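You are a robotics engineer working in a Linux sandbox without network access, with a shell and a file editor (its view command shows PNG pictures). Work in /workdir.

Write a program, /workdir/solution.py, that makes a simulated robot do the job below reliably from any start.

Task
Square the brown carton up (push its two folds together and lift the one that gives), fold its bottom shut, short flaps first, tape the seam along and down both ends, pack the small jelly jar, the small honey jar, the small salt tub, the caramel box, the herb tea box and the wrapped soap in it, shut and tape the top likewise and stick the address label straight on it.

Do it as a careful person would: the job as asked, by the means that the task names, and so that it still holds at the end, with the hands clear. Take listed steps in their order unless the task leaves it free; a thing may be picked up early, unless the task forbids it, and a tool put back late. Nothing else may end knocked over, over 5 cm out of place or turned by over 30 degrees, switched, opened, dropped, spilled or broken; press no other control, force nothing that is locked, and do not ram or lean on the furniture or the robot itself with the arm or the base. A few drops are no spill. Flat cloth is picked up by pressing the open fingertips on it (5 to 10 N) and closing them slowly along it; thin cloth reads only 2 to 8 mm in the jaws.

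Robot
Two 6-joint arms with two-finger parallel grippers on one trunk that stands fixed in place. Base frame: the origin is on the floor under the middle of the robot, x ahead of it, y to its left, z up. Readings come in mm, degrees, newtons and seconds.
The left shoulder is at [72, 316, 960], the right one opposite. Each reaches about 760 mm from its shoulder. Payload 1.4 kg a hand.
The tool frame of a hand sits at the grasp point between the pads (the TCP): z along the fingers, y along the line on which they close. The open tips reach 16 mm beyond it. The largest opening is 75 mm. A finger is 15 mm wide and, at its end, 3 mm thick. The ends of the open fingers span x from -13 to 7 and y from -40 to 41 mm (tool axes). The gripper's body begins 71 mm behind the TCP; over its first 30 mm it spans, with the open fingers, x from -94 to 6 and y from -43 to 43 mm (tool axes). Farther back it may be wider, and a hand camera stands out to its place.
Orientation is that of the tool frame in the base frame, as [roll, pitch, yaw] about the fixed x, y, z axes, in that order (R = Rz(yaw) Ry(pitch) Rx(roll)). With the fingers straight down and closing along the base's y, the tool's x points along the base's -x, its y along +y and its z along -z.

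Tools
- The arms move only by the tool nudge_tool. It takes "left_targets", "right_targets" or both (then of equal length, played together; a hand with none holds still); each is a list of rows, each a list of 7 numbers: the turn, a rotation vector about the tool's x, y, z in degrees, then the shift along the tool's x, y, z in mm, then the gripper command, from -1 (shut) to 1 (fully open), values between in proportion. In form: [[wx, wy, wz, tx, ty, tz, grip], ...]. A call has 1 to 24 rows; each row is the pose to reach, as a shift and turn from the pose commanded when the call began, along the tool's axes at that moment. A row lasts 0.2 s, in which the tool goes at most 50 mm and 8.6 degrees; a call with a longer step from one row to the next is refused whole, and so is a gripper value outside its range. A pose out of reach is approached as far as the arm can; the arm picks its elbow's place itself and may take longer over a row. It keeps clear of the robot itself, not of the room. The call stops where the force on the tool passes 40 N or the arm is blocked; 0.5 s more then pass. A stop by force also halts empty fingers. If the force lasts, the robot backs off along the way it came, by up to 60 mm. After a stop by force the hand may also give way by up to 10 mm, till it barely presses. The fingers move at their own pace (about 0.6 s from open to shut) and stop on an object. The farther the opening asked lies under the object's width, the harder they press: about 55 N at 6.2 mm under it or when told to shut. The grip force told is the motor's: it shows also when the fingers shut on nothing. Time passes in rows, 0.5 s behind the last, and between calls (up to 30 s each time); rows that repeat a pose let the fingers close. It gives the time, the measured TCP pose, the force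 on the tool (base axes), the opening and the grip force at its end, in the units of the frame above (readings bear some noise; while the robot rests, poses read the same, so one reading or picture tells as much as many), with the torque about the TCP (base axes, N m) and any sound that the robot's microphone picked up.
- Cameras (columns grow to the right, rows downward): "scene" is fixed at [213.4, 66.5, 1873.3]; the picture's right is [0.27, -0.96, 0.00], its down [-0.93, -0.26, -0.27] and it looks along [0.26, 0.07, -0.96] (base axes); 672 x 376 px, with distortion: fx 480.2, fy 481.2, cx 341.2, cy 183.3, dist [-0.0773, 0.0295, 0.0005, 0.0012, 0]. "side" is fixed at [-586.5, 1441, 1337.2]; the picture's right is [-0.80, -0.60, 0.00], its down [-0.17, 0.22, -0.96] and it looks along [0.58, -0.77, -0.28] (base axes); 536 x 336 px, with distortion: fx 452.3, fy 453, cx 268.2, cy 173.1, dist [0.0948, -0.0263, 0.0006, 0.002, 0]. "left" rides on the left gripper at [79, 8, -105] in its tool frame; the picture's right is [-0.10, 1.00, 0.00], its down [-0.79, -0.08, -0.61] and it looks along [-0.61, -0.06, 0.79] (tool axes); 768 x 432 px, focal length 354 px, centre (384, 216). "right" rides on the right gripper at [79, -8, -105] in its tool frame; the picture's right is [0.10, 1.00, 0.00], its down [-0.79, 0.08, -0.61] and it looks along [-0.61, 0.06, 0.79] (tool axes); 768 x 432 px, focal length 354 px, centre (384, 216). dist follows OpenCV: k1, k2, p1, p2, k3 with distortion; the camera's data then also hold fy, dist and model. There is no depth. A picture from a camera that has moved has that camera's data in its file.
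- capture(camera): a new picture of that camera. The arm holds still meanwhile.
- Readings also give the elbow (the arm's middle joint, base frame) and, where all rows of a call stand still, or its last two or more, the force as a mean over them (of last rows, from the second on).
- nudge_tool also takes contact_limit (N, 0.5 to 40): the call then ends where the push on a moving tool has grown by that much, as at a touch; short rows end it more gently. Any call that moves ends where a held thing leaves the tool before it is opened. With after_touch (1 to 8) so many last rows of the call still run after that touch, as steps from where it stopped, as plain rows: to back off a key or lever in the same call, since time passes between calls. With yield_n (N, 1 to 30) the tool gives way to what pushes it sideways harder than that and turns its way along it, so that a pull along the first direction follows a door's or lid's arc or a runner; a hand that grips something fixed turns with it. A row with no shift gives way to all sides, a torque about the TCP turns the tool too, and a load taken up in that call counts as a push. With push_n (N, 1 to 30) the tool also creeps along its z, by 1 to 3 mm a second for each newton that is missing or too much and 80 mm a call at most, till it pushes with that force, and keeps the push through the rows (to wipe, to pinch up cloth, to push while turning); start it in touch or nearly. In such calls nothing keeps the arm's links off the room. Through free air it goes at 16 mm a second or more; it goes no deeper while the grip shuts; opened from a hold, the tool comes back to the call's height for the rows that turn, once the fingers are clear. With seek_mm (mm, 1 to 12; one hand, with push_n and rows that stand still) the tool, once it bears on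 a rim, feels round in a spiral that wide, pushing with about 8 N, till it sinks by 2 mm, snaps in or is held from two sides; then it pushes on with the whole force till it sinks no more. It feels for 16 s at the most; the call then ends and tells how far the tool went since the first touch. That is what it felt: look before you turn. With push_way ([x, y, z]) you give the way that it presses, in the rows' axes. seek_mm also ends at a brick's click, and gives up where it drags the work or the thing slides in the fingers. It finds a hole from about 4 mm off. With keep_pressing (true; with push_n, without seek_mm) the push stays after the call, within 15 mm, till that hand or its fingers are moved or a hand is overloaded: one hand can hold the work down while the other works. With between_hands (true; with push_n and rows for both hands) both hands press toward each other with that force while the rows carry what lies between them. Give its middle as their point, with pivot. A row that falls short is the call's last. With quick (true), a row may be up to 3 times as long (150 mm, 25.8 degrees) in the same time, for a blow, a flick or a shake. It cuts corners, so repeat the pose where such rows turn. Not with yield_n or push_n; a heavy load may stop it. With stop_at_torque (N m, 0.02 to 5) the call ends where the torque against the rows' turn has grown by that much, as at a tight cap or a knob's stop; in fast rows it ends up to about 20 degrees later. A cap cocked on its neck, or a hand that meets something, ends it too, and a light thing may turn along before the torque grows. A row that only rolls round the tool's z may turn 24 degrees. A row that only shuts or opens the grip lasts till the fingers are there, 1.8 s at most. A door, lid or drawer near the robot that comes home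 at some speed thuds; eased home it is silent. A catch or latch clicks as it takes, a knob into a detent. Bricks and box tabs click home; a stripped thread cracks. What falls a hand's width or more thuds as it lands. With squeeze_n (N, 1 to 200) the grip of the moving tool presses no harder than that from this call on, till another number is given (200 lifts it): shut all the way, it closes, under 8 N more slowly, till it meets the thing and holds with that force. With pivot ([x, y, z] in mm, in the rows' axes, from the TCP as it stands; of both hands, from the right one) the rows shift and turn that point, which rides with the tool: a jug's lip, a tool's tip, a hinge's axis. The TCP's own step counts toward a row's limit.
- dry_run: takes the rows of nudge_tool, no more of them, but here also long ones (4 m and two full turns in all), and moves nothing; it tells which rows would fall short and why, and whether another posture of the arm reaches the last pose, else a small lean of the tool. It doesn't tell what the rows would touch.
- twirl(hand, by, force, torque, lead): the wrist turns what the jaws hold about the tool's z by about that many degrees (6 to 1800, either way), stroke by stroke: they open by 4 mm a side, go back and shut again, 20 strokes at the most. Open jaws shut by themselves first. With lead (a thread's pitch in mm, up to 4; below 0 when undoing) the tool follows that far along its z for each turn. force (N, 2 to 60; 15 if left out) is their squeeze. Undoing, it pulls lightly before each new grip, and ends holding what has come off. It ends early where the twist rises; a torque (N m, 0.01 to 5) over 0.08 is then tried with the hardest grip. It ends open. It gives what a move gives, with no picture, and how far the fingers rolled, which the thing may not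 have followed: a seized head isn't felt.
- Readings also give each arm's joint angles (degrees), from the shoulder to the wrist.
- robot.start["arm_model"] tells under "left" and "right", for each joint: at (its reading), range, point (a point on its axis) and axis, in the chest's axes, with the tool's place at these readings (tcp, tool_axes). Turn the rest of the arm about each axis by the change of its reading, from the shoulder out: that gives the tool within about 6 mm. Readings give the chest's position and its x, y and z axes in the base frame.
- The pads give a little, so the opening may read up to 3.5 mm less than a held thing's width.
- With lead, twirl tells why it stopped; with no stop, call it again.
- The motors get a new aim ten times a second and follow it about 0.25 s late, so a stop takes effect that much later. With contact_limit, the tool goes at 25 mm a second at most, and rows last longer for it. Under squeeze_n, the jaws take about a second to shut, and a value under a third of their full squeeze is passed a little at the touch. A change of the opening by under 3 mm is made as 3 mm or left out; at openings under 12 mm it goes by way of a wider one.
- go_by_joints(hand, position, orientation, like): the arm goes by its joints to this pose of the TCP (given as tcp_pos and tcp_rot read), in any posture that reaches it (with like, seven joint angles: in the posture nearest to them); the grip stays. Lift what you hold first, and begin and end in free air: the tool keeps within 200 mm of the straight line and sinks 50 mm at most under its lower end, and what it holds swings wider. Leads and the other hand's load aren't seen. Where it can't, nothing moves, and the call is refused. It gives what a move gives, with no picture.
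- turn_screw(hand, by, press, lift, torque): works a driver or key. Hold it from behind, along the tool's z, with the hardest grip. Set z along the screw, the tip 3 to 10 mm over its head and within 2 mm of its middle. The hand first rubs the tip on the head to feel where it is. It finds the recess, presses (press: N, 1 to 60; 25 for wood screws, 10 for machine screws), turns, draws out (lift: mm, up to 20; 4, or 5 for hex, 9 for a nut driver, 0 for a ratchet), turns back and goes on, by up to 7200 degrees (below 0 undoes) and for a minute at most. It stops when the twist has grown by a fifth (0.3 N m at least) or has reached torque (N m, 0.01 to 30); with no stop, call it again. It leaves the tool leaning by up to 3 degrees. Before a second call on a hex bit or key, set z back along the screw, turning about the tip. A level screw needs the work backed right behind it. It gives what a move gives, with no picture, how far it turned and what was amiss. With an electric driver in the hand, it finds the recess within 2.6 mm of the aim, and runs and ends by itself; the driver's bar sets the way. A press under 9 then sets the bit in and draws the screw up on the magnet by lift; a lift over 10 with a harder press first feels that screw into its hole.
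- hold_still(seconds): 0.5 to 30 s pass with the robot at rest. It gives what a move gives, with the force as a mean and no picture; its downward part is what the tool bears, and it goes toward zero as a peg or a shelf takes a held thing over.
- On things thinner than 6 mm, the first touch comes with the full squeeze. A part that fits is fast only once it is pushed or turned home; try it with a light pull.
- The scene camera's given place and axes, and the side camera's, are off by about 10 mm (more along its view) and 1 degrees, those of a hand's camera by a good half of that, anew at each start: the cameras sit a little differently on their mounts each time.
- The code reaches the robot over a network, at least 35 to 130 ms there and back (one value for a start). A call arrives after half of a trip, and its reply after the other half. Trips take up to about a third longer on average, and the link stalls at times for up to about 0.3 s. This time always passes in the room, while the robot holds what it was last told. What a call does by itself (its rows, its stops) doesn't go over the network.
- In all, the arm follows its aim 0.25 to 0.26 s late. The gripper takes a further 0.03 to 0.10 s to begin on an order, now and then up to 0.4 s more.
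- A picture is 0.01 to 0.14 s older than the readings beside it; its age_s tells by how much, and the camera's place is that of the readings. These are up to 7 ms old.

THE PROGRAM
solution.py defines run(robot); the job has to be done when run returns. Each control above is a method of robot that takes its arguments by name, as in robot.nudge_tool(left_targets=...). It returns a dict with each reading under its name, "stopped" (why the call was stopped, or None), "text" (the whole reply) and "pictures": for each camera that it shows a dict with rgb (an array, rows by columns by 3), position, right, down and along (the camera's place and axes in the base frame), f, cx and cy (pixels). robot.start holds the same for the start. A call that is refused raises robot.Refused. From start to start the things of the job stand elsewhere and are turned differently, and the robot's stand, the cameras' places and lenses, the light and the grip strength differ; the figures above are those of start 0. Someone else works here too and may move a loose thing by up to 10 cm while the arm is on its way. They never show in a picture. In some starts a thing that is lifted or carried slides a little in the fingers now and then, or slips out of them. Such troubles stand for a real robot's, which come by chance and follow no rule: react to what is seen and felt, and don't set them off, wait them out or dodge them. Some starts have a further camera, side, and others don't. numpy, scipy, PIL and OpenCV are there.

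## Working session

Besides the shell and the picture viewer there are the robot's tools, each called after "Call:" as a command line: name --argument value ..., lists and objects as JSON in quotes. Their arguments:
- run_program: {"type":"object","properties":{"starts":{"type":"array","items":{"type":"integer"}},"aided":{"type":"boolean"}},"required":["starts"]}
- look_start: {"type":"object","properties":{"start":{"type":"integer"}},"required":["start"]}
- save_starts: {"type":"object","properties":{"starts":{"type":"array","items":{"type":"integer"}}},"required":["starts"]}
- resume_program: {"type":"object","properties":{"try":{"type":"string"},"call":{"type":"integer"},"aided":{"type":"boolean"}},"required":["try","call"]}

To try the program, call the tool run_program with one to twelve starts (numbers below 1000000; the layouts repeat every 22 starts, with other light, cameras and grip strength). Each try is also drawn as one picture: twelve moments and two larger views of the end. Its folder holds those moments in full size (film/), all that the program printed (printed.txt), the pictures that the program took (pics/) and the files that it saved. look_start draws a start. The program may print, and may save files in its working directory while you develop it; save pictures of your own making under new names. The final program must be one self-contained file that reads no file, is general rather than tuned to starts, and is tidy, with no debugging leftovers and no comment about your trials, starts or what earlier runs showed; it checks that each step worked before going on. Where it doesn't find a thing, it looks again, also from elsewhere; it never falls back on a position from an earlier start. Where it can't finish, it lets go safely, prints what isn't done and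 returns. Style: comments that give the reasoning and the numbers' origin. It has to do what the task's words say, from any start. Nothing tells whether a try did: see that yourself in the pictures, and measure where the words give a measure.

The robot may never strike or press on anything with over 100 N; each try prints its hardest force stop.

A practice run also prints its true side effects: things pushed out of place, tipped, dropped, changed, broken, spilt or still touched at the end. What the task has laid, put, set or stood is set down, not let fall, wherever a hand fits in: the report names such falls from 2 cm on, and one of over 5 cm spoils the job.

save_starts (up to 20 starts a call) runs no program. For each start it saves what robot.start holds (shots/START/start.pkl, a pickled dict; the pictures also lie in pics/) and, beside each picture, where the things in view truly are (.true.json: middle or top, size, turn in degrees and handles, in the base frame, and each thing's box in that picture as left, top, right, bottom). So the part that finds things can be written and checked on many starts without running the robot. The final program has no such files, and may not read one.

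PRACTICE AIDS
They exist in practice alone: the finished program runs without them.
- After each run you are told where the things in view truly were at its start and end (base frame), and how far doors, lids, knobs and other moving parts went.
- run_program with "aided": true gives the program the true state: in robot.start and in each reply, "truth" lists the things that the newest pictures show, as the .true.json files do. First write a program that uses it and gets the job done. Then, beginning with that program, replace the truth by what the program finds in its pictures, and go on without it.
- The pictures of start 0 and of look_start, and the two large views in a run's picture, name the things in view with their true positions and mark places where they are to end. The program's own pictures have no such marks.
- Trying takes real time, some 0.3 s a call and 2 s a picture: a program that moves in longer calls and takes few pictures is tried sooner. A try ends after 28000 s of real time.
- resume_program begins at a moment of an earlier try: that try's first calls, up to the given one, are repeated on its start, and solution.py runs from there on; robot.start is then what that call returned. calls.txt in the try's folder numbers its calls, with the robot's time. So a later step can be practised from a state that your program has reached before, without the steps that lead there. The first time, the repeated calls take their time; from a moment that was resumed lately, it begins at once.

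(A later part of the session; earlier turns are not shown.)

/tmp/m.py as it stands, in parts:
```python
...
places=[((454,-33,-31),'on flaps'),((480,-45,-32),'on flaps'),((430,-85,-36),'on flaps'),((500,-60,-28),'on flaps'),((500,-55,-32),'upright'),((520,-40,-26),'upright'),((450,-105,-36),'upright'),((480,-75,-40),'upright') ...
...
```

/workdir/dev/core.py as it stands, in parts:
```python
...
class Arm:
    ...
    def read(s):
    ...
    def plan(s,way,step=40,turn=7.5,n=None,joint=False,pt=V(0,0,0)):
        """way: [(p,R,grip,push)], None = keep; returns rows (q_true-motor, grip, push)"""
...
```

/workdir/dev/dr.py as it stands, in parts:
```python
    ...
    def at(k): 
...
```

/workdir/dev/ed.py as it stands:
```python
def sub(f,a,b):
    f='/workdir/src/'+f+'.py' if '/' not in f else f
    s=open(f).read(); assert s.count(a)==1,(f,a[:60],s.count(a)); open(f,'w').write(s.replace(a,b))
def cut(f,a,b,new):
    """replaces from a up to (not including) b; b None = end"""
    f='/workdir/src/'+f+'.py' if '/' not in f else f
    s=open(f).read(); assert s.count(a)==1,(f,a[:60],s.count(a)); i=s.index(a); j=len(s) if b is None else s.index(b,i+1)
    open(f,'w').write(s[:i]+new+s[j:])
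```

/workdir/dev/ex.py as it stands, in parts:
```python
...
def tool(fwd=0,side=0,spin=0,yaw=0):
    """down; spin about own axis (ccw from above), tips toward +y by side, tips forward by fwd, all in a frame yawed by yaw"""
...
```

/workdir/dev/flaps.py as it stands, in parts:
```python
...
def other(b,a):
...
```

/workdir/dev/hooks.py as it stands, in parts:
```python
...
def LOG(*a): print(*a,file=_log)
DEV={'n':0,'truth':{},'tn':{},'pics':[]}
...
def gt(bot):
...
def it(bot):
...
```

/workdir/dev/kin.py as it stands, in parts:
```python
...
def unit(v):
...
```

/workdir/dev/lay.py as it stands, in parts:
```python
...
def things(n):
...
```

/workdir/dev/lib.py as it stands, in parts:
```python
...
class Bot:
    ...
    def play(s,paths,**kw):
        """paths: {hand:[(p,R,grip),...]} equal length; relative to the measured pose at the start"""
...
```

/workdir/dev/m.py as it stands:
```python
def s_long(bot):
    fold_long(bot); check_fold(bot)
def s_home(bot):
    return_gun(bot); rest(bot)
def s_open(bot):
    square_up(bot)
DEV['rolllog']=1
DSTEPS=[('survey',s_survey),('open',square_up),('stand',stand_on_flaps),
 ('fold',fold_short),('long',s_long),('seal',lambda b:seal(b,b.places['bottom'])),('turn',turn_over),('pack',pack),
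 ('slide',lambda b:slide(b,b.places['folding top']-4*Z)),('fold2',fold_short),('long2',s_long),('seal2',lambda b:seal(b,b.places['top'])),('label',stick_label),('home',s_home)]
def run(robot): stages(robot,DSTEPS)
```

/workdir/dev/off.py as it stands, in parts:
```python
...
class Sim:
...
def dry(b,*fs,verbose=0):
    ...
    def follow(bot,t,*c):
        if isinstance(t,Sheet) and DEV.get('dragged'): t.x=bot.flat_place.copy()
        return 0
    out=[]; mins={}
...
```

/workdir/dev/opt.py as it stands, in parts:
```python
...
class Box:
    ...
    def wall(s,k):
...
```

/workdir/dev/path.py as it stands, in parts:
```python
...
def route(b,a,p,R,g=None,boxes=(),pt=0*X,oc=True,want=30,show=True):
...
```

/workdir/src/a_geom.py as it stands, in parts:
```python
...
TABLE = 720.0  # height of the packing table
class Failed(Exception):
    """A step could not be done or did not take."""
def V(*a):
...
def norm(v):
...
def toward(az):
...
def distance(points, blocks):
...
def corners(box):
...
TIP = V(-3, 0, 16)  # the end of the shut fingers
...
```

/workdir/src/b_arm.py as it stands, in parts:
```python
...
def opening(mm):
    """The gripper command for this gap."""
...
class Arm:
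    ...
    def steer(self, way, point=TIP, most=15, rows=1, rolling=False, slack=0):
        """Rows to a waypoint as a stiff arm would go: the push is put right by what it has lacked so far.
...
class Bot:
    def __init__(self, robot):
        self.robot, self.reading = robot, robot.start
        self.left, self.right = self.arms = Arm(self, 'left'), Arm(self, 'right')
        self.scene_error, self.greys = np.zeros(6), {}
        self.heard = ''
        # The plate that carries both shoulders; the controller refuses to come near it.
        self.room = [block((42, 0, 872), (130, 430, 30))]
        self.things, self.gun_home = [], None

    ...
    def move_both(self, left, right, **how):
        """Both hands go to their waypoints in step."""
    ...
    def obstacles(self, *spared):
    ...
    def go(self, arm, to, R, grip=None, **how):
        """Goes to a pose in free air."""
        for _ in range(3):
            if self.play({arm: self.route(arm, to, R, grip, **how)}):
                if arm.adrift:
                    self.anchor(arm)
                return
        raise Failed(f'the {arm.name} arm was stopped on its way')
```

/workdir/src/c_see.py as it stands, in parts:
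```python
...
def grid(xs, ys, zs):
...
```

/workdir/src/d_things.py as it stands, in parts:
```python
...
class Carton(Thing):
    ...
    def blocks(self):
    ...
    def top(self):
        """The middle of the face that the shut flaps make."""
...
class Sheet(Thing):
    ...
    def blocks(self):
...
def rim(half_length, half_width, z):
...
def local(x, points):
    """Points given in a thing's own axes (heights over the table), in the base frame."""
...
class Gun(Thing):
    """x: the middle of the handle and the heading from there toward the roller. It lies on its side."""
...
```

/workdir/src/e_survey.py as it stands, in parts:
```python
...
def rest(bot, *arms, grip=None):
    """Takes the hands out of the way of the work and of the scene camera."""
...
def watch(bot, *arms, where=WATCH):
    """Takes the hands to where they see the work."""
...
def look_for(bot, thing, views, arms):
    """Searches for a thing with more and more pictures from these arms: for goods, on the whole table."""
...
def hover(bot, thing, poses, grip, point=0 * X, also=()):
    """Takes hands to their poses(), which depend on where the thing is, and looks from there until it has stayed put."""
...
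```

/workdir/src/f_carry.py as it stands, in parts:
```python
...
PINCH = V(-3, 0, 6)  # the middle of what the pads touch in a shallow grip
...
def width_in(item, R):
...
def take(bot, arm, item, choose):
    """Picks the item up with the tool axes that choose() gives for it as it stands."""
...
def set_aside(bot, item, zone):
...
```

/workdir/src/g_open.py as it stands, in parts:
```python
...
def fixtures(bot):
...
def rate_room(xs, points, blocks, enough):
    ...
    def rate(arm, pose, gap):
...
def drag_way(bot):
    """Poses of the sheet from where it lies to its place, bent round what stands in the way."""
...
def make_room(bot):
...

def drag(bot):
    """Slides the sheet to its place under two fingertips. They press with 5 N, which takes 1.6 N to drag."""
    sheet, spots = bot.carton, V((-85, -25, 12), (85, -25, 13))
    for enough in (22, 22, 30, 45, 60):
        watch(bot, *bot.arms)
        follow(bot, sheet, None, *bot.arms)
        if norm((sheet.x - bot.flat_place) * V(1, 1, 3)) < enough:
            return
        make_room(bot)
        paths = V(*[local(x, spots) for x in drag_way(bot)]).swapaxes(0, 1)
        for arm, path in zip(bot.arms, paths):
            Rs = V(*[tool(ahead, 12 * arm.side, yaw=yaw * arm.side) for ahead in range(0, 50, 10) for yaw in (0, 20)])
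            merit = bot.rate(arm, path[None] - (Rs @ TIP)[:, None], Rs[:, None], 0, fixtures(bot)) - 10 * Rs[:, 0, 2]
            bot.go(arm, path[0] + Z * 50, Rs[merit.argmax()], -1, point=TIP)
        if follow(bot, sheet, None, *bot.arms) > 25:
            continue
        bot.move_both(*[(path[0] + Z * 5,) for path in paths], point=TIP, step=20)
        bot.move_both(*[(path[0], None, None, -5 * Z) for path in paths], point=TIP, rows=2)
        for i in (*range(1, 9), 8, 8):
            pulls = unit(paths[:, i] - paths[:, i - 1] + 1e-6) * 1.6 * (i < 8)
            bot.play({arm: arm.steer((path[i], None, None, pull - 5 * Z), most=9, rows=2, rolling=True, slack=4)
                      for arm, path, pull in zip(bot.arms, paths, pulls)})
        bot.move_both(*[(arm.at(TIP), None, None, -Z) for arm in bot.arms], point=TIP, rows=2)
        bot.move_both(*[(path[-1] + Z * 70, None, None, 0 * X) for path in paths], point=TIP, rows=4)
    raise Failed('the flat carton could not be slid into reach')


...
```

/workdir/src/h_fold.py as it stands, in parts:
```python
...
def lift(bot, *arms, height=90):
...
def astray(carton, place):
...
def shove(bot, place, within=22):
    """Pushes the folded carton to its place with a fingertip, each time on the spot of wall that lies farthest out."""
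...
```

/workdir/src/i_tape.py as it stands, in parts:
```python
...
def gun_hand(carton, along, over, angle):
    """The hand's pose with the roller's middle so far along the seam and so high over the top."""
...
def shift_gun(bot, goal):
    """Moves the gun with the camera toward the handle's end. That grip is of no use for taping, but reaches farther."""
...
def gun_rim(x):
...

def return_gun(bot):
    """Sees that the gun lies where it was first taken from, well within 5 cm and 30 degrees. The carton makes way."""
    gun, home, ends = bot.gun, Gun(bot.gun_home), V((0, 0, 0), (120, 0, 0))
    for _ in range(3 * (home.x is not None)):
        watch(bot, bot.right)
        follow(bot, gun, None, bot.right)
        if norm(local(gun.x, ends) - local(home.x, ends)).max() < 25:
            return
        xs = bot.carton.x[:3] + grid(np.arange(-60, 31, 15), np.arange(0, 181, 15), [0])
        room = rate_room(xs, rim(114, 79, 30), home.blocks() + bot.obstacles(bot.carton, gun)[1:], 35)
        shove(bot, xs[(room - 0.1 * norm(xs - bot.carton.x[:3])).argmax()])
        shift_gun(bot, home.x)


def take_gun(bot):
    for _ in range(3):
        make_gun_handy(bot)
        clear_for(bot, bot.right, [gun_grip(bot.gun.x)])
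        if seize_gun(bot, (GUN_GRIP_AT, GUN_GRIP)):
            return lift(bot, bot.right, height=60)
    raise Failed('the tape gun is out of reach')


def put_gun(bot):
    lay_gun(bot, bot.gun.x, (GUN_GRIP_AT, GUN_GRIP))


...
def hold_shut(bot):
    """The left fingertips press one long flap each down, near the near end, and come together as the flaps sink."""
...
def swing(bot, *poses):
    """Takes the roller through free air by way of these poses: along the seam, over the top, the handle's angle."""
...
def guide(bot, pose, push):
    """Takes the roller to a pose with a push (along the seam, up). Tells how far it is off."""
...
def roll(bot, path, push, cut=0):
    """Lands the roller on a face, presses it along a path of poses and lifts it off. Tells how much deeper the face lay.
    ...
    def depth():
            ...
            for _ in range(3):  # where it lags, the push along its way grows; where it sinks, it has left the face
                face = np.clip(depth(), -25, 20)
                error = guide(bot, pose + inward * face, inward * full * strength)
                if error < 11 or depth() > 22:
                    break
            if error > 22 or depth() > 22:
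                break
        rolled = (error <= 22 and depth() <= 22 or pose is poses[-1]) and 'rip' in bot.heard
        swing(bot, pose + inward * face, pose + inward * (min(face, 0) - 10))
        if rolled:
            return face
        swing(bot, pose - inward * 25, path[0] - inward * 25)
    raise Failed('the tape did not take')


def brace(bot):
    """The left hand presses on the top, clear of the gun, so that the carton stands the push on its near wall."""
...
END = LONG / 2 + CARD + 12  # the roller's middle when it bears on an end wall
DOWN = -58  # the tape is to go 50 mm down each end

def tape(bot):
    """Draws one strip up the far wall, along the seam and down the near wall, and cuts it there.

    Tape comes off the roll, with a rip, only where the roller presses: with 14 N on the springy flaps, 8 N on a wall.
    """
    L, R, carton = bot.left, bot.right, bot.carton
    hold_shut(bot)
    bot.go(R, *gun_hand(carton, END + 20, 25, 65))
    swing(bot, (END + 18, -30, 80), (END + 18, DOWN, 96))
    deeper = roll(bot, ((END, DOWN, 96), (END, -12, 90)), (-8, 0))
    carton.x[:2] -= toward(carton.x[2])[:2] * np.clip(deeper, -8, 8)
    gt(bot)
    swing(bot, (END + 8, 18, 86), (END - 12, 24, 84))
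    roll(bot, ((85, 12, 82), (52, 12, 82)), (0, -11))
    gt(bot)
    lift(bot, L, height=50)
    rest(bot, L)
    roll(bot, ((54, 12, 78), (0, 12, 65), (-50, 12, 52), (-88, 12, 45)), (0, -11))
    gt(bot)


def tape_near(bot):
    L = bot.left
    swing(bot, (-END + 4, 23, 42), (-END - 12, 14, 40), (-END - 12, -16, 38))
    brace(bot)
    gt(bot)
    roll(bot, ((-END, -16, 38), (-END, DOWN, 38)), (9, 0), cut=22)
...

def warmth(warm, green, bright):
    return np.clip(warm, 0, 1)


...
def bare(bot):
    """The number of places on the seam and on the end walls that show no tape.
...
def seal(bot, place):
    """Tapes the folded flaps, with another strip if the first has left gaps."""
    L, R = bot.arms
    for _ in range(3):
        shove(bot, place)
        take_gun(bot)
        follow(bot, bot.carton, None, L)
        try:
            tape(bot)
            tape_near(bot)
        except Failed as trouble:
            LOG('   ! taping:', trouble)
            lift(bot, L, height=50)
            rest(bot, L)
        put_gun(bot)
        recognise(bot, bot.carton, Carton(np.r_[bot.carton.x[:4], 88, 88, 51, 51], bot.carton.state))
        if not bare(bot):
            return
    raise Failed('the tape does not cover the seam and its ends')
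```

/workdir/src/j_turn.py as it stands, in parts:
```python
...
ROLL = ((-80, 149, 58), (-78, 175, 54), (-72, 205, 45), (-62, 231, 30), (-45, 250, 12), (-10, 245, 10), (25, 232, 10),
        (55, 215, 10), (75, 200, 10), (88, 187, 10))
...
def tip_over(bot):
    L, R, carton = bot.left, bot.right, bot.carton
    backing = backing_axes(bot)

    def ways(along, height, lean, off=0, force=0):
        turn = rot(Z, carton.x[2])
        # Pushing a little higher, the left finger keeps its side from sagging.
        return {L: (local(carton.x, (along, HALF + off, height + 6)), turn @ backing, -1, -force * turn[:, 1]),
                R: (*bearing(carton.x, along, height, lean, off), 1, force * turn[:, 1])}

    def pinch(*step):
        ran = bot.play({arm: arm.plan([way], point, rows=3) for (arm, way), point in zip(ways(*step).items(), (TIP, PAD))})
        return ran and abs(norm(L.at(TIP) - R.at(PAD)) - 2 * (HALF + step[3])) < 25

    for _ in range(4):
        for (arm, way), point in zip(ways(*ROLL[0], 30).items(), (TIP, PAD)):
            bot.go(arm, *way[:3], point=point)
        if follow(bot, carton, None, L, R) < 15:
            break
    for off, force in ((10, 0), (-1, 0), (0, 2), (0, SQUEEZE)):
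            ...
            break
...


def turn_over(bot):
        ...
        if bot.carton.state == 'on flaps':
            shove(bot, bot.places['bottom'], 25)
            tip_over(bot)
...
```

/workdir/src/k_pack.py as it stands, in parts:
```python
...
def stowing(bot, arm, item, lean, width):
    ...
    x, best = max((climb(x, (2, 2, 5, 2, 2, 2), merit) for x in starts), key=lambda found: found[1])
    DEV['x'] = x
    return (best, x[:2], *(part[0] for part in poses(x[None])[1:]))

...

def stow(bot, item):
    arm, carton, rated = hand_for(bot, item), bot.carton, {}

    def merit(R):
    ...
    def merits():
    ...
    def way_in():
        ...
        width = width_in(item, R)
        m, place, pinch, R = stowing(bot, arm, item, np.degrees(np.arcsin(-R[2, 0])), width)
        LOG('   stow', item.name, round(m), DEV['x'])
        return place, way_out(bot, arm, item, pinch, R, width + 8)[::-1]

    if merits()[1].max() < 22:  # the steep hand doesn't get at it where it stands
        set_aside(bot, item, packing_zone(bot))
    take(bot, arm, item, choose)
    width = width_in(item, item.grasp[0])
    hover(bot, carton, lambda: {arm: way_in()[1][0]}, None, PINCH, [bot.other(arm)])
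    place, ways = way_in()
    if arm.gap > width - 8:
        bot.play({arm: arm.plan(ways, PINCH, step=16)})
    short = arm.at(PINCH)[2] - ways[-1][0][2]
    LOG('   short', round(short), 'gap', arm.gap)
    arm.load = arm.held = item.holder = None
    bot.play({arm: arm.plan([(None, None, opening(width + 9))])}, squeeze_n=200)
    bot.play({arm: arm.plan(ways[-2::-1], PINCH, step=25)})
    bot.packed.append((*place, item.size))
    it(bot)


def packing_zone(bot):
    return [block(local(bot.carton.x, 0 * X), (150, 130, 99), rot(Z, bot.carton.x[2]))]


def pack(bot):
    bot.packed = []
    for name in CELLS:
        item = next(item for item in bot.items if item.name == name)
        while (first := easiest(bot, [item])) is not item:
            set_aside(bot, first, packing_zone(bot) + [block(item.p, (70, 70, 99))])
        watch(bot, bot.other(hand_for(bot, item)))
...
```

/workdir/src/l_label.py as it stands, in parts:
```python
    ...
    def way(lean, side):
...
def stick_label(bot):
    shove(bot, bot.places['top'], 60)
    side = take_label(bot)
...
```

```bash
cd /workdir; export OMP_NUM_THREADS=1; cat > /tmp/e1.py <<'E'
exec(open('/workdir/dev/ed.py').read())
sub('i_tape','''        swing(bot, pose + inward * face, pose + inward * (min(face, 0) - 10))
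        if rolled:
            return face
''','''        if rolled and not cut:  # the face is felt best under a light touch, which bends nothing
            guide(bot, pose + inward * face, inward * 0.5)
            face = np.clip(depth(), -14, 14)
        swing(bot, pose + inward * face, pose + inward * (min(face, 0) - 10))
        if rolled:
            return face
''')
cut('i_tape','def tape(bot)','def warmth','''def tape(bot):
    """Draws one strip up the far wall, along the seam and down the near wall, and cuts it there.

    Tape comes off the roll, with a rip, only where the roller presses: with 11 N on the springy flaps, 8 N on a wall.
    It is drawn round an edge if the roller skips no more than about 45 mm there.
    """
    L, R, carton = bot.left, bot.right, bot.carton
    hold_shut(bot)
    bot.go(R, *gun_hand(carton, END + 20, 25, 65))
    swing(bot, (END + 18, -30, 80), (END + 18, DOWN, 96))
    carton.x[:2] -= toward(carton.x[2])[:2] * roll(bot, ((END, DOWN, 96), (END, -10, 90)), (-8, 0))
    gt(bot)
    swing(bot, (END + 8, 20, 86), (END - 12, 28, 84))
    sunk = Y * roll(bot, ((92, 12, 82), (56, 12, 82)), (0, -11))
    lift(bot, L, height=50)
    rest(bot, L)
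    sunk += Y * roll(bot, V((58, 12, 78), (0, 12, 65), (-50, 12, 52), (-99, 12, 45)) - sunk, (0, -11))
    gt(bot)
    swing(bot, *V((-END + 4, 23, 42), (-END - 14, 14, 40), (-END - 14, -13, 38)) - sunk)
    brace(bot)
    roll(bot, V((-END, -13, 38), (-END, DOWN, 38)) - sunk, (9, 0), cut=22)
    gt(bot)
    swing(bot, (-END - 32, DOWN + 10, 52))


''')
cut('i_tape','''            tape(bot)
            tape_near(bot)''','        put_gun(bot)\n        recog','''            tape(bot)
        except Failed as trouble:
            LOG('   ! taping:', trouble)
        lift(bot, L, height=50)
        rest(bot, L)
''')
sub('j_turn',"shove(bot, bot.places['bottom'], 25)","shove(bot, bot.places['bottom'] + 12 * X)  # nearer, the hand's camera meets the robot's body")
sub('j_turn',"ways(*ROLL[0], 30)","ways(*ROLL[0], 24)")
sub('b_arm','''            if self.play({arm: self.route(arm, to, R, grip, **how)}):
                if arm.adrift:''','''            rows = self.route(arm, to, R, grip, **how)
            if self.play({arm: rows}) or norm(arm.aim[0] - rows[-1][3][0]) < 12:
                if arm.adrift:''')
cut('k_pack','    if merits()[1].max() < 22','def packing_zone','''    if merits()[1].max() < 22:  # the steep hand doesn't get at it where it stands
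        set_aside(bot, item, packing_zone(bot))
    take(bot, arm, item, choose)
    width = width_in(item, item.grasp[0])
    for _ in range(3):
        hover(bot, carton, lambda: {arm: way_in()[1][0]}, None, PINCH, [bot.other(arm)])
        if arm.gap < width - 8:
            arm.load = arm.held = item.holder = None
            bot.things.append(item)
            look_for(bot, item, [], [arm])
            return False
        place, ways = way_in()
        bot.play({arm: arm.plan(ways, PINCH, step=16)})
        short = arm.at(PINCH)[2] - ways[-1][0][2]
        LOG('   short', round(short), 'gap', arm.gap)
        if short < 20:  # otherwise the hand or the item stands on something
            arm.load = arm.held = item.holder = None
            bot.play({arm: arm.plan([(None, None, opening(width + 9))])}, squeeze_n=200)
            bot.packed.append((*place, item.size))
        bot.play({arm: arm.plan(ways[-2::-1], PINCH, step=25)})
        if not item.holder:
            it(bot)
            return True
    raise Failed(f'the {item.name} does not go into the carton')


''')
sub('k_pack','''def stow(bot, item):
''','''def stow(bot, item):
    """Stands the item in the carton. Tells whether it got there: it may slip out of the fingers on the way."""
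''')
sub('k_pack','''        stow(bot, item)
''','''        if not any(stow(bot, item) for _ in range(3)):
            raise Failed(f'the {name} keeps slipping out')
''')
sub('k_pack',"""        LOG('   stow', item.name, round(m), DEV['x'])
""","")
sub('k_pack',"""    DEV['x'] = x
""","")
sub('k_pack',"m, place, pinch, R = stowing","_, place, pinch, R = stowing")
E
python3 /tmp/e1.py; cat dev/dr.py; python3 build.py dev/m.py; (python3 dev/dr.py 96 9 17 2>&1 | cut -c1-600)
```

```text
exec(open('/workdir/dev/off.py').read())
for s in map(int,sys.argv[2:]):
    b=state(sys.argv[1],s,'room' if sys.argv[1]=='94' else 'open'); b.gun_home=None; b.room[0]=blank().room[0]
    for i in b.items: i.holder=None
    def at(k): 
        def f(b): b.carton.x[:3]=b.places[k]
        return f
    dry(b,square_up,stand_on_flaps,fold,at('bottom'),lambda b:seal(b,b.places['bottom']),turn_over,pack,shut_top,at('top'),lambda b:seal(b,b.places['top']),return_gun)
    print(s,b.flat_place,*b.places.values())
2955 lines
FAILED the carton could not be pushed into place
t833 open_tubeL:J3=2 
9 [ 450.  -95. -106.] [480. -45. -32.] [450. -35. -32.] [500. -55. -32.] [490. -55. -32.] [460.   5. -32.]
t701 standR:J4=-0  let_goR:J4=3 
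17 [ 465.  -65. -106.] [480. -85. -36.] [460. -65. -36.] [500. -55. -32.] [500. -55. -32.] [440.   5. -32.]
```

```bash
cd /workdir; export OMP_NUM_THREADS=1; cat > /tmp/t1.py <<'E'
exec(open('/workdir/dev/off.py').read())
_s=shove
def shove(bot,place,within=22):
    print('shove',bot.carton.x[:3],place,bot.gun.x,bot.gun_home)
    try: _s(bot,place,within)
    finally: print('  ->',bot.carton.x[:3])
exec(open('/workdir/dev/dr.py').read().split('\n',1)[1])
E
python3 /tmp/t1.py 96 9 | cut -c1-200
```

```text
shove [480. -45. -32.] [480. -45. -32.] [ 591.7 -352.7   59.1] [ 551.7 -247.7   59.1]
  -> [480. -45. -32.]
shove [481.3 -45.8 -32. ] [492. -45. -32.] [ 591.7 -352.7   59.1] [ 551.7 -247.7   59.1]
  -> [481.3 -45.8 -32. ]
shove [500. -55. -32.] [500. -55. -32.] [ 591.7 -352.7   59.1] [ 551.7 -247.7   59.1]
  -> [500. -55. -32.]
shove [501.6 -56.  -32. ] [441.6  19.  -32. ] [ 591.7 -352.7   59.1] [ 551.7 -247.7   59.1]
  -> [517.8 -30.1 -32. ]
FAILED the carton could not be pushed into place
t833 open_tubeL:J3=2 
9 [ 450.  -95. -106.] [480. -45. -32.] [450. -35. -32.] [500. -55. -32.] [490. -55. -32.] [460.   5. -32.]
```

```bash
cd /workdir; export OMP_NUM_THREADS=1; cat > /tmp/e1.py <<'E'
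exec(open('/workdir/dev/ed.py').read())
cut('g_open','def drag(bot)','CAP = ','''def tow(bot, way, spots, press, pull):
    """Slides the carton through nine poses under two fingertips, which press and pull with these forces on its spots."""
    paths = V(*[local(x, spots) for x in way]).swapaxes(0, 1)
    for arm, path in zip(bot.arms, paths):
        Rs = V(*[tool(ahead, 12 * arm.side, yaw=yaw * arm.side) for ahead in range(0, 50, 10) for yaw in (0, 20)])
        merit = bot.rate(arm, path[None] - (Rs @ TIP)[:, None], Rs[:, None], 0, fixtures(bot)) - 10 * Rs[:, 0, 2]
        bot.go(arm, path[0] + Z * 50, Rs[merit.argmax()], -1, point=TIP)
    if follow(bot, bot.carton, None, *bot.arms) > 25:
        return
    bot.move_both(*[(path[0] + Z * 5,) for path in paths], point=TIP, step=20)
    bot.move_both(*[(path[0], None, None, -press * Z) for path in paths], point=TIP, rows=2)
    for i in (*range(1, 9), 8, 8):
        pulls = unit(paths[:, i] - paths[:, i - 1] + 1e-6) * pull * (i < 8)
        bot.play({arm: arm.steer((path[i], None, None, along - press * Z), most=press + 4, rows=2, rolling=True, slack=4)
                  for arm, path, along in zip(bot.arms, paths, pulls)})
    bot.move_both(*[(arm.at(TIP), None, None, -Z) for arm in bot.arms], point=TIP, rows=2)
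    bot.move_both(*[(path[-1] + Z * 70, None, None, 0 * X) for path in paths], point=TIP, rows=4)
    bot.carton.x[:3] = (way[0] + 3 * way[-1]) / 4


def drag(bot):
    """Slides the sheet to its place. The table holds it back with 0.3 of what bears on it."""
    for enough in (22, 22, 30, 45, 60):
        watch(bot, *bot.arms)
        follow(bot, bot.carton, None, *bot.arms)
        if norm((bot.carton.x - bot.flat_place) * V(1, 1, 3)) < enough:
            return
        make_room(bot)
        tow(bot, drag_way(bot), V((-85, -25, 12), (85, -25, 13)), 5, 1.6)
    raise Failed('the flat carton could not be slid into reach')


def shift_parcel(bot, place, within):
    """Slides the full, taped carton to this place. The fingertips bear beyond the ends of the label."""
    carton = bot.carton
    for _ in range(4):
        if astray(carton, place) < within:
            return
        height = carton.top[2] - TABLE
        tow(bot, np.linspace(carton.x[:3], place, 9), V((-85, 25, height), (80, -25, height)), 8, 3.3)
        watch(bot, *bot.arms)
        follow(bot, carton, None, *bot.arms)
    raise Failed('the parcel could not be slid into place')


''')
cut('i_tape','def return_gun','def take_gun','''def return_gun(bot):
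    """Sees that the gun lies where it was first taken from, well within 5 cm and 30 degrees. The parcel makes way."""
    gun, carton, home, ends = bot.gun, bot.carton, Gun(bot.gun_home), V((0, 0, 0), (120, 0, 0))
    for _ in range(3 * (home.x is not None)):
        watch(bot, bot.right)
        follow(bot, gun, None, bot.right)
        if norm(local(gun.x, ends) - local(home.x, ends)).max() < 25:
            return
        if min(distance(corners(part), home.blocks()).min() for part in carton.blocks()) < 12 \\
                or distance(gun_rim(home.x), carton.blocks()).min() < 12:
            if not bot.shut:
                break
            xs = carton.x[:3] + grid(np.arange(-105, 31, 15), np.arange(0, 181, 15), [0])
            room = rate_room(xs, rim(114, 79, 30), home.blocks() + bot.obstacles(carton, gun)[1:], 35)
            room -= 0.1 * norm(xs - carton.x[:3]) + np.maximum(0, bot.edge + 140 - xs[:, 0])
            shift_parcel(bot, xs[room.argmax()], 20)
        shift_gun(bot, home.x)


''')
sub('i_tape','''        if not bare(bot):
            return
''','''        if not bare(bot):
            bot.shut = bot.carton.state == 'upright'
            return
''')
sub('b_arm','self.things, self.gun_home = [], None','self.things, self.gun_home, self.shut = [], None, False')
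sub('l_label',"shove(bot, bot.places['top'], 60)","shift_parcel(bot, bot.places['top'], 60)")
sub('/workdir/dev/off.py',"        if isinstance(t,Sheet) and DEV.get('dragged'): t.x=bot.flat_place.copy()\n","")
E
python3 /tmp/e1.py; sed -i 's/^DEV\[.rolllog.\]=1/DEV["rolllog"]=1/' dev/m.py; python3 build.py dev/m.py; (python3 dev/dr.py 96 9 13 2>&1 | cut -c1-600) & (python3 dev/dr.py 96 5 19 2>&1 | cut -c1-600); wait
```

```text
2979 lines
t745 standL:mount21=2 bend_nearL:arm24=3 bend_nearR:arm24=3
5 [ 435. -110. -106.] [ 490. -125.  -36.] [430. -85. -36.] [ 490. -125.  -36.] [ 450. -105.  -36.] [440.   5. -32.]
t728 standR:J4=2 
19 [495. -35. -90.] [480. -45. -32.] [470. -35. -32.] [500. -55. -32.] [490. -55. -32.] [460.   5. -32.]
t795 towL:J3=4 
9 [ 450.  -95. -106.] [480. -45. -32.] [450. -35. -32.] [500. -55. -32.] [490. -55. -32.] [460.   5. -32.]
t722 standR:J4=4 
13 [495. -35. -90.] [480. -45. -32.] [450. -35. -32.] [500. -55. -32.] [490. -45. -32.] [460.   5. -32.]
```

Call:
run_program --starts '[0,2,3,4,5,6,7,8,10,11,12,13]' --aided true

```text
start 0: the program ran to its end; ended at 837 s after 606 calls; force stops 0; side effects: none; picture: runs/102_start0/film.png
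truly, at the start (base frame, mm): brown carton middle [485.0, 175.0, 722.0], turned -90.0 degrees; small jelly jar middle [340.0, 425.0, 751.0], turned -107.0 degrees; brown carton inside top [440.0, 175.0, 798.0], turned -90.0 degrees; small honey jar middle [504.0, 555.0, 751.0], turned -140.0 degrees; small salt tub middle [410.0, 564.0, 750.0], turned 30.0 degrees; caramel box middle [331.0, -255.0, 750.0], turned 83.0 degrees; herb tea box middle [400.0, -237.0, 752.0], turned -87.0 degrees; wrapped soap middle [400.0, -404.0, 737.0], turned -46.0 degrees; address label middle [555.0, 435.0, 795.0], turned -90.0 degrees; brown carton back bottom flap middle [396.0, 25.0, 731.0], turned to 0.0 degrees (shut 90.0, open 0.0); brown carton back wall middle [485.0, 25.0, 731.0], turned to 178.0 degrees (shut 90.0, open 0.0); brown carton front bottom flap middle [396.0, 175.0, 722.0], turned to 0.0 degrees (shut 90.0, open 0.0); brown carton left bottom flap middle [400.0, 210.0, 728.0], turned to 0.0 degrees (shut 90.0, open 0.0); brown carton back top flap middle [574.0, 25.0, 731.0], turned to 0.0 degrees (shut 90.0, open 0.0); brown carton left wall middle [485.0, 210.0, 728.0], turned to 2.0 degrees (shut 90.0, open 0.0); brown carton front top flap middle [574.0, 175.0, 722.0], turned to 0.0 degrees (shut 90.0, open 0.0)
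truly, at the end (base frame, mm): brown carton middle [453.0, -101.0, 846.0], turned -33.0 degrees; small jelly jar middle [340.0, 425.0, 751.0], turned -107.0 degrees; brown carton inside top [496.0, -37.0, 891.0], turned -33.0 degrees; small honey jar middle [504.0, 555.0, 751.0], turned -140.0 degrees; small salt tub middle [410.0, 564.0, 750.0], turned 30.0 degrees; caramel box middle [358.0, -470.0, 750.0], turned 83.0 degrees; herb tea box middle [469.0, -469.0, 752.0], turned -86.0 degrees; wrapped soap middle [400.0, -404.0, 737.0], turned -46.0 degrees; address label middle [555.0, 435.0, 795.0], turned -90.0 degrees; brown carton front bottom flap middle [474.0, -69.0, 897.0], turned to 90.1 degrees (shut 90.0, open 0.0); brown carton left wall middle [405.0, 23.0, 846.0], turned to 87.6 degrees (shut 90.0, open 0.0); brown carton left bottom flap middle [436.0, 1.0, 893.0], turned to 89.8 degrees (shut 90.0, open 0.0); brown carton front top flap middle [454.0, -101.0, 758.0], turned to 1.1 degrees (shut 90.0, open 0.0); brown carton right bottom flap middle [560.0, -78.0, 893.0], turned to 89.8 degrees (shut 90.0, open 0.0); brown carton back bottom flap middle [522.0, -8.0, 897.0], turned to 90.1 degrees (shut 90.0, open 0.0); brown carton left top flap middle [405.0, 23.0, 762.0], turned to 1.2 degrees (shut 90.0, open 0.0)
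truly, parts that move: brown carton back bottom flap turns from 90 (shut) to 0 (open) degrees: 0 at the start, -0.6 to 90.3 on the way, 90.1 at the end; brown carton back wall turns from 90 (shut) to 0 (open) degrees: 178 at the start, 45 to 178 on the way, 92.4 at the end; brown carton front bottom flap turns from 90 (shut) to 0 (open) degrees: 0 at the start, 0 to 90.3 on the way, 90.1 at the end; brown carton left bottom flap turns from 90 (shut) to 0 (open) degrees: 0 at the start, -4.4 to 128.3 on the way, 89.8 at the end; brown carton back top flap turns from 90 (shut) to 0 (open) degrees: 0 at the start, -1.1 to 1.3 on the way, -0.9 at the end; brown carton left wall turns from 90 (shut) to 0 (open) degrees: 2 at the start, 2 to 135 on the way, 87.6 at the end; brown carton front top flap turns from 90 (shut) to 0 (open) degrees: 0 at the start, -0.8 to 1.5 on the way, 1.1 at the end; brown carton left top flap turns from 90 (shut) to 0 (open) degrees: 0 at the start, 0 to 1.6 on the way, 1.2 at the end
FAILED turn Failed('the carton could not be turned over')

start 2: the program ran to its end; ended at 493 s after 385 calls; force stops 0; side effects: none; picture: runs/102_start2/film.png
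truly, at the start (base frame, mm): brown carton middle [505.0, 40.0, 722.0], turned -76.0 degrees; small jelly jar middle [498.0, 254.0, 751.0], turned -110.0 degrees; brown carton inside top [462.0, 29.0, 798.0], turned -76.0 degrees; small honey jar middle [542.0, 456.0, 751.0], turned -111.0 degrees; small salt tub middle [417.0, 254.0, 750.0], turned -90.0 degrees; caramel box middle [398.0, -213.0, 750.0], turned 176.0 degrees; herb tea box middle [437.0, -357.0, 752.0], turned 25.0 degrees; wrapped soap middle [412.0, -453.0, 737.0], turned -157.0 degrees; address label middle [698.0, 325.0, 795.0], turned -122.0 degrees; brown carton back bottom flap middle [456.0, -127.0, 731.0], turned to 0.0 degrees (shut 90.0, open 0.0); brown carton front bottom flap middle [419.0, 18.0, 722.0], turned to 0.0 degrees (shut 90.0, open 0.0); brown carton left bottom flap middle [414.0, 53.0, 728.0], turned to 0.0 degrees (shut 90.0, open 0.0); brown carton left wall middle [496.0, 74.0, 728.0], turned to 2.0 degrees (shut 90.0, open 0.0); brown carton back wall middle [542.0, -105.0, 731.0], turned to 178.0 degrees (shut 90.0, open 0.0); brown carton left top flap middle [578.0, 96.0, 728.0], turned to 0.0 degrees (shut 90.0, open 0.0); brown carton front top flap middle [591.0, 63.0, 722.0], turned to 0.0 degrees (shut 90.0, open 0.0)
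truly, at the end (base frame, mm): brown carton middle [485.0, -141.0, 846.0], turned -29.0 degrees; small jelly jar middle [504.0, 349.0, 751.0], turned -110.0 degrees; brown carton inside top [523.0, -74.0, 891.0], turned -29.0 degrees; small honey jar middle [542.0, 456.0, 751.0], turned -111.0 degrees; small salt tub middle [425.0, 454.0, 750.0], turned -91.0 degrees; caramel box middle [425.0, -561.0, 750.0], turned 176.0 degrees; herb tea box middle [437.0, -357.0, 752.0], turned 25.0 degrees; wrapped soap middle [412.0, -453.0, 737.0], turned -157.0 degrees; address label middle [698.0, 325.0, 795.0], turned -122.0 degrees; brown carton front bottom flap middle [500.0, -115.0, 921.0], turned to 51.1 degrees (shut 90.0, open 0.0); brown carton left bottom flap middle [459.0, -38.0, 895.0], turned to 87.2 degrees (shut 90.0, open 0.0); brown carton left wall middle [426.0, -19.0, 846.0], turned to 89.7 degrees (shut 90.0, open 0.0); brown carton front top flap middle [485.0, -141.0, 758.0], turned to 0.4 degrees (shut 90.0, open 0.0); brown carton right bottom flap middle [587.0, -110.0, 895.0], turned to 86.9 degrees (shut 90.0, open 0.0); brown carton back bottom flap middle [547.0, -32.0, 923.0], turned to 47.5 degrees (shut 90.0, open 0.0); brown carton left top flap middle [426.0, -20.0, 762.0], turned to 1.0 degrees (shut 90.0, open 0.0)
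truly, parts that move: brown carton back bottom flap turns from 90 (shut) to 0 (open) degrees: 0 at the start, -3.9 to 90.3 on the way, 47.5 at the end; brown carton front bottom flap turns from 90 (shut) to 0 (open) degrees: 0 at the start, -1.5 to 90.3 on the way, 51.1 at the end; brown carton left bottom flap turns from 90 (shut) to 0 (open) degrees: 0 at the start, -3.7 to 105.4 on the way, 87.2 at the end; brown carton left wall turns from 90 (shut) to 0 (open) degrees: 2 at the start, 2 to 135 on the way, 89.7 at the end; brown carton back wall turns from 90 (shut) to 0 (open) degrees: 178 at the start, 45 to 178 on the way, 90.3 at the end; brown carton left top flap turns from 90 (shut) to 0 (open) degrees: 0 at the start, 0 to 1.1 on the way, 1 at the end; brown carton front top flap turns from 90 (shut) to 0 (open) degrees: 0 at the start, 0 to 7.3 on the way, 0.4 at the end; brown carton right bottom flap turns from 90 (shut) to 0 (open) degrees: -0 at the start, -0 to 118.9 on the way, 86.9 at the end
FAILED seal Failed('the carton could not be pushed into place')

start 3: the program ran to its end; ended at 503 s after 385 calls; force stops 0; side effects: none; picture: runs/102_start3/film.png
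truly, at the start (base frame, mm): brown carton middle [364.0, 57.0, 722.0], turned -78.0 degrees; small jelly jar middle [370.0, 397.0, 751.0], turned -86.0 degrees; brown carton inside top [320.0, 47.0, 798.0], turned -78.0 degrees; small honey jar middle [318.0, 269.0, 751.0], turned -157.0 degrees; small salt tub middle [610.0, 220.0, 750.0], turned 178.0 degrees; caramel box middle [320.0, -263.0, 750.0], turned -111.0 degrees; herb tea box middle [301.0, -369.0, 752.0], turned -13.0 degrees; wrapped soap middle [303.0, -492.0, 737.0], turned 139.0 degrees; address label middle [504.0, 385.0, 795.0], turned -78.0 degrees; brown carton back bottom flap middle [309.0, -109.0, 731.0], turned to 0.0 degrees (shut 90.0, open 0.0); brown carton back wall middle [396.0, -90.0, 731.0], turned to 178.0 degrees (shut 90.0, open 0.0); brown carton left wall middle [356.0, 91.0, 728.0], turned to 2.0 degrees (shut 90.0, open 0.0); brown carton left top flap middle [439.0, 109.0, 728.0], turned to 0.0 degrees (shut 90.0, open 0.0); brown carton left bottom flap middle [273.0, 73.0, 728.0], turned to 0.0 degrees (shut 90.0, open 0.0); brown carton front top flap middle [451.0, 76.0, 722.0], turned to 0.0 degrees (shut 90.0, open 0.0); brown carton front bottom flap middle [277.0, 38.0, 722.0], turned to 0.0 degrees (shut 90.0, open 0.0)
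truly, at the end (base frame, mm): brown carton middle [492.0, -142.0, 833.0], turned 62.0 degrees; small jelly jar middle [370.0, 397.0, 751.0], turned -86.0 degrees; brown carton inside top [568.0, -96.0, 837.0], turned 62.0 degrees; small honey jar middle [302.0, 497.0, 751.0], turned -157.0 degrees; small salt tub middle [437.0, 532.0, 750.0], turned 179.0 degrees; caramel box middle [320.0, -263.0, 750.0], turned -111.0 degrees; herb tea box middle [301.0, -369.0, 752.0], turned -13.0 degrees; wrapped soap middle [303.0, -492.0, 737.0], turned 139.0 degrees; address label middle [504.0, 385.0, 795.0], turned -78.0 degrees; brown carton left top flap middle [451.0, -39.0, 945.0], turned to 0.4 degrees (shut 90.0, open 0.0); brown carton front top flap middle [414.0, -100.0, 833.0], turned to 0.8 degrees (shut 90.0, open 0.0); brown carton back top flap middle [486.0, 34.0, 834.0], turned to 1.1 degrees (shut 90.0, open 0.0); brown carton left wall middle [526.0, -79.0, 945.0], turned to 87.4 degrees (shut 90.0, open 0.0); brown carton right top flap middle [456.0, -30.0, 723.0], turned to 1.3 degrees (shut 90.0, open 0.0); brown carton left bottom flap middle [567.0, -101.0, 907.0], turned to 89.9 degrees (shut 90.0, open 0.0); brown carton back wall middle [565.0, -7.0, 834.0], turned to 92.6 degrees (shut 90.0, open 0.0)
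truly, parts that move: brown carton back bottom flap turns from 90 (shut) to 0 (open) degrees: 0 at the start, -4.3 to 90.3 on the way, 90.3 at the end; brown carton back wall turns from 90 (shut) to 0 (open) degrees: 178 at the start, 45 to 178 on the way, 92.6 at the end; brown carton left wall turns from 90 (shut) to 0 (open) degrees: 2 at the start, 2 to 135 on the way, 87.4 at the end; brown carton left top flap turns from 90 (shut) to 0 (open) degrees: 0 at the start, 0 to 0.4 on the way, 0.4 at the end; brown carton left bottom flap turns from 90 (shut) to 0 (open) degrees: 0 at the start, -2.8 to 110.6 on the way, 89.9 at the end; brown carton front top flap turns from 90 (shut) to 0 (open) degrees: 0 at the start, 0 to 4.9 on the way, 0.8 at the end; brown carton front bottom flap turns from 90 (shut) to 0 (open) degrees: 0 at the start, -1.5 to 90.3 on the way, 90.2 at the end; brown carton right bottom flap turns from 90 (shut) to 0 (open) degrees: -0 at the start, -0 to 118.9 on the way, 89.9 at the end
FAILED turn Failed('the carton is not to be seen')

start 4: the program ran to its end; ended at 945 s after 721 calls; force stops 0; side effects: none; picture: runs/102_start4/film.png
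truly, at the start (base frame, mm): brown carton middle [474.0, 34.0, 722.0], turned -113.0 degrees; small jelly jar middle [358.0, 284.0, 751.0], turned -172.0 degrees; brown carton inside top [433.0, 52.0, 798.0], turned -113.0 degrees; small honey jar middle [567.0, 372.0, 751.0], turned -87.0 degrees; small salt tub middle [332.0, 403.0, 750.0], turned 77.0 degrees; caramel box middle [315.0, -237.0, 750.0], turned -46.0 degrees; herb tea box middle [315.0, -417.0, 752.0], turned 110.0 degrees; wrapped soap middle [310.0, -554.0, 737.0], turned -158.0 degrees; address label middle [563.0, 261.0, 795.0], turned -111.0 degrees; brown carton back bottom flap middle [333.0, -69.0, 731.0], turned to 0.0 degrees (shut 90.0, open 0.0); brown carton right bottom flap middle [323.0, -103.0, 724.0], turned to -0.0 degrees (shut 90.0, open 0.0); brown carton back wall middle [415.0, -104.0, 731.0], turned to 178.0 degrees (shut 90.0, open 0.0); brown carton left bottom flap middle [409.0, 100.0, 728.0], turned to 0.0 degrees (shut 90.0, open 0.0); brown carton front bottom flap middle [392.0, 69.0, 722.0], turned to 0.0 degrees (shut 90.0, open 0.0); brown carton back top flap middle [496.0, -139.0, 731.0], turned to 0.0 degrees (shut 90.0, open 0.0); brown carton left wall middle [487.0, 66.0, 728.0], turned to 2.0 degrees (shut 90.0, open 0.0)
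truly, at the end (base frame, mm): brown carton middle [424.0, -56.0, 846.0], turned -40.0 degrees; small jelly jar middle [358.0, 284.0, 751.0], turned -172.0 degrees; brown carton inside top [473.0, 2.0, 891.0], turned -40.0 degrees; small honey jar middle [567.0, 372.0, 751.0], turned -87.0 degrees; small salt tub middle [332.0, 403.0, 750.0], turned 77.0 degrees; caramel box middle [424.0, -401.0, 750.0], turned -41.0 degrees; herb tea box middle [315.0, -417.0, 752.0], turned 110.0 degrees; wrapped soap middle [310.0, -554.0, 737.0], turned -158.0 degrees; address label middle [563.0, 261.0, 795.0], turned -111.0 degrees; brown carton left wall middle [386.0, 77.0, 846.0], turned to 92.1 degrees (shut 90.0, open 0.0); brown carton left bottom flap middle [416.0, 53.0, 896.0], turned to 85.4 degrees (shut 90.0, open 0.0); brown carton front bottom flap middle [443.0, -34.0, 921.0], turned to 51.4 degrees (shut 90.0, open 0.0); brown carton back bottom flap middle [518.0, 64.0, 935.0], turned to 0.7 degrees (shut 90.0, open 0.0); brown carton left top flap middle [386.0, 77.0, 761.0], turned to -0.6 degrees (shut 90.0, open 0.0); brown carton back wall middle [519.0, 64.0, 846.0], turned to 87.9 degrees (shut 90.0, open 0.0); brown carton right bottom flap middle [526.0, -45.0, 894.0], turned to 88.6 degrees (shut 90.0, open 0.0)
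truly, parts that move: brown carton back bottom flap turns from 90 (shut) to 0 (open) degrees: 0 at the start, -21 to 56.3 on the way, 0.7 at the end; brown carton right bottom flap turns from 90 (shut) to 0 (open) degrees: -0 at the start, -0 to 123.4 on the way, 88.6 at the end; brown carton back wall turns from 90 (shut) to 0 (open) degrees: 178 at the start, 45 to 178 on the way, 87.9 at the end; brown carton left bottom flap turns from 90 (shut) to 0 (open) degrees: 0 at the start, -4.1 to 113.8 on the way, 85.4 at the end; brown carton front bottom flap turns from 90 (shut) to 0 (open) degrees: 0 at the start, -0.7 to 90.3 on the way, 51.4 at the end; brown carton back top flap turns from 90 (shut) to 0 (open) degrees: 0 at the start, -4.2 to 1.8 on the way, -0.3 at the end; brown carton left wall turns from 90 (shut) to 0 (open) degrees: 2 at the start, 2 to 135 on the way, 92.1 at the end; brown carton right wall turns from 90 (shut) to 0 (open) degrees: 2 at the start, 2 to 135 on the way, 92.1 at the end
FAILED seal Failed('the tape does not cover the seam and its ends')

start 5: the program ran to its end; ended at 212 s after 138 calls; force stops 0; side effects: parcel back bottom is still touched; picture: runs/102_start5/film.png
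truly, at the start (base frame, mm): brown carton middle [375.0, 41.0, 722.0], turned -71.0 degrees; small jelly jar middle [425.0, 487.0, 751.0], turned -49.0 degrees; brown carton inside top [333.0, 26.0, 798.0], turned -71.0 degrees; small honey jar middle [332.0, 524.0, 751.0], turned 158.0 degrees; small salt tub middle [342.0, 341.0, 750.0], turned 165.0 degrees; caramel box middle [320.0, -279.0, 750.0], turned 98.0 degrees; herb tea box middle [358.0, -371.0, 752.0], turned -66.0 degrees; wrapped soap middle [341.0, -502.0, 737.0], turned -157.0 degrees; address label middle [467.0, 282.0, 795.0], turned -115.0 degrees; brown carton back bottom flap middle [340.0, -130.0, 731.0], turned to 0.0 degrees (shut 90.0, open 0.0); brown carton front bottom flap middle [291.0, 12.0, 722.0], turned to 0.0 degrees (shut 90.0, open 0.0); brown carton left bottom flap middle [283.0, 46.0, 728.0], turned to 0.0 degrees (shut 90.0, open 0.0); brown carton back wall middle [424.0, -101.0, 731.0], turned to 178.0 degrees (shut 90.0, open 0.0); brown carton left wall middle [364.0, 74.0, 728.0], turned to 2.0 degrees (shut 90.0, open 0.0); label feeder middle [491.0, 270.0, 757.0], turned -115.0 degrees; brown carton back top flap middle [508.0, -72.0, 731.0], turned to 0.0 degrees (shut 90.0, open 0.0)
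truly, at the end (base frame, mm): brown carton middle [452.0, -24.0, 722.0], turned -100.0 degrees; small jelly jar middle [425.0, 487.0, 751.0], turned -49.0 degrees; brown carton inside top [408.0, -17.0, 799.0], turned -100.0 degrees; small honey jar middle [332.0, 524.0, 751.0], turned 158.0 degrees; small salt tub middle [342.0, 341.0, 750.0], turned 165.0 degrees; caramel box middle [427.0, -563.0, 750.0], turned 98.0 degrees; herb tea box middle [358.0, -371.0, 752.0], turned -66.0 degrees; wrapped soap middle [341.0, -502.0, 737.0], turned -157.0 degrees; address label middle [467.0, 282.0, 795.0], turned -115.0 degrees; brown carton back bottom flap middle [366.0, 0.0, 872.0], turned to 4.3 degrees (shut 90.0, open 0.0); brown carton back wall middle [454.0, -15.0, 875.0], turned to 86.5 degrees (shut 90.0, open 0.0); brown carton right bottom flap middle [350.0, -115.0, 798.0], turned to -0.0 degrees (shut 90.0, open 0.0); brown carton right wall middle [434.0, -130.0, 799.0], turned to 93.5 degrees (shut 90.0, open 0.0); brown carton left bottom flap middle [388.0, 105.0, 798.0], turned to -0.0 degrees (shut 90.0, open 0.0); brown carton front bottom flap middle [365.0, -9.0, 722.0], turned to 0.6 degrees (shut 90.0, open 0.0); brown carton back top flap middle [541.0, -30.0, 875.0], turned to -0.0 degrees (shut 90.0, open 0.0)
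truly, parts that move: brown carton back bottom flap turns from 90 (shut) to 0 (open) degrees: 0 at the start, 0 to 4.4 on the way, 4.3 at the end; brown carton front bottom flap turns from 90 (shut) to 0 (open) degrees: 0 at the start, 0 to 0.6 on the way, 0.6 at the end; brown carton left bottom flap turns from 90 (shut) to 0 (open) degrees: 0 at the start, 0 to 0 on the way, -0 at the end; brown carton back wall turns from 90 (shut) to 0 (open) degrees: 178 at the start, 45 to 178 on the way, 86.5 at the end; brown carton left wall turns from 90 (shut) to 0 (open) degrees: 2 at the start, 2 to 135 on the way, 92.4 at the end; brown carton back top flap turns from 90 (shut) to 0 (open) degrees: 0 at the start, 0 to 0 on the way, -0 at the end; brown carton left top flap turns from 90 (shut) to 0 (open) degrees: 0 at the start, 0 to 1.4 on the way, 1.3 at the end; brown carton right bottom flap turns from 90 (shut) to 0 (open) degrees: -0 at the start, -0 to -0 on the way, -0 at the end
FAILED open Failed('the carton is not to be seen')

start 6: the program ran to its end; ended at 311 s after 247 calls; force stops 0; side effects: none; picture: runs/102_start6/film.png
truly, at the start (base frame, mm): brown carton middle [421.0, 178.0, 722.0], turned -93.0 degrees; small jelly jar middle [363.0, 373.0, 751.0], turned -87.0 degrees; brown carton inside top [377.0, 181.0, 798.0], turned -93.0 degrees; small honey jar middle [444.0, 340.0, 751.0], turned -15.0 degrees; small salt tub middle [410.0, 467.0, 750.0], turned 110.0 degrees; caramel box middle [422.0, -165.0, 750.0], turned 171.0 degrees; herb tea box middle [364.0, -297.0, 752.0], turned -58.0 degrees; wrapped soap middle [390.0, -438.0, 737.0], turned 161.0 degrees; address label middle [622.0, 353.0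, 795.0], turned -63.0 degrees; brown carton left bottom flap middle [338.0, 218.0, 728.0], turned to 0.0 degrees (shut 90.0, open 0.0); brown carton left wall middle [423.0, 214.0, 728.0], turned to 2.0 degrees (shut 90.0, open 0.0); brown carton front bottom flap middle [332.0, 183.0, 722.0], turned to 0.0 degrees (shut 90.0, open 0.0); brown carton left top flap middle [508.0, 209.0, 728.0], turned to 0.0 degrees (shut 90.0, open 0.0); brown carton front top flap middle [510.0, 174.0, 722.0], turned to 0.0 degrees (shut 90.0, open 0.0); red tape gun middle [632.0, -326.0, 749.0], turned 33.0 degrees; brown carton back bottom flap middle [325.0, 33.0, 731.0], turned to 0.0 degrees (shut 90.0, open 0.0)
truly, at the end (base frame, mm): brown carton middle [443.0, -101.0, 846.0], turned 16.0 degrees; small jelly jar middle [363.0, 373.0, 751.0], turned -87.0 degrees; brown carton inside top [421.0, -27.0, 891.0], turned 16.0 degrees; small honey jar middle [444.0, 340.0, 751.0], turned -15.0 degrees; small salt tub middle [410.0, 467.0, 750.0], turned 110.0 degrees; caramel box middle [459.0, -353.0, 750.0], turned 172.0 degrees; herb tea box middle [364.0, -297.0, 752.0], turned -58.0 degrees; wrapped soap middle [390.0, -438.0, 737.0], turned 161.0 degrees; address label middle [622.0, 353.0, 795.0], turned -63.0 degrees; brown carton front bottom flap middle [434.0, -71.0, 920.0], turned to 52.9 degrees (shut 90.0, open 0.0); brown carton left bottom flap middle [354.0, -48.0, 894.0], turned to 88.8 degrees (shut 90.0, open 0.0); brown carton back bottom flap middle [414.0, 21.0, 923.0], turned to 47.4 degrees (shut 90.0, open 0.0); brown carton right bottom flap middle [495.0, -4.0, 894.0], turned to 88.6 degrees (shut 90.0, open 0.0); brown carton left wall middle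 [317.0, -58.0, 846.0], turned to 87.5 degrees (shut 90.0, open 0.0); brown carton back wall middle [406.0, 49.0, 846.0], turned to 92.5 degrees (shut 90.0, open 0.0); brown carton left top flap middle [317.0, -57.0, 761.0], turned to 0.6 degrees (shut 90.0, open 0.0)
truly, parts that move: brown carton left bottom flap turns from 90 (shut) to 0 (open) degrees: 0 at the start, -3.9 to 109.6 on the way, 88.8 at the end; brown carton left wall turns from 90 (shut) to 0 (open) degrees: 2 at the start, 2 to 135 on the way, 87.5 at the end; brown carton front bottom flap turns from 90 (shut) to 0 (open) degrees: 0 at the start, 0 to 90.4 on the way, 52.9 at the end; brown carton left top flap turns from 90 (shut) to 0 (open) degrees: 0 at the start, 0 to 0.9 on the way, 0.6 at the end; brown carton front top flap turns from 90 (shut) to 0 (open) degrees: 0 at the start, 0 to 18.6 on the way, 12 at the end; brown carton back bottom flap turns from 90 (shut) to 0 (open) degrees: 0 at the start, -20.2 to 90.3 on the way, 47.4 at the end; brown carton back wall turns from 90 (shut) to 0 (open) degrees: 178 at the start, 45 to 178 on the way, 92.5 at the end; brown carton right bottom flap turns from 90 (shut) to 0 (open) degrees: -0 at the start, -0 to 120.6 on the way, 88.6 at the end
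FAILED long Failed('the left arm was stopped on its way')

start 7: the program ran to its end; ended at 817 s after 612 calls; force stops 0; side effects: none; picture: runs/102_start7/film.png
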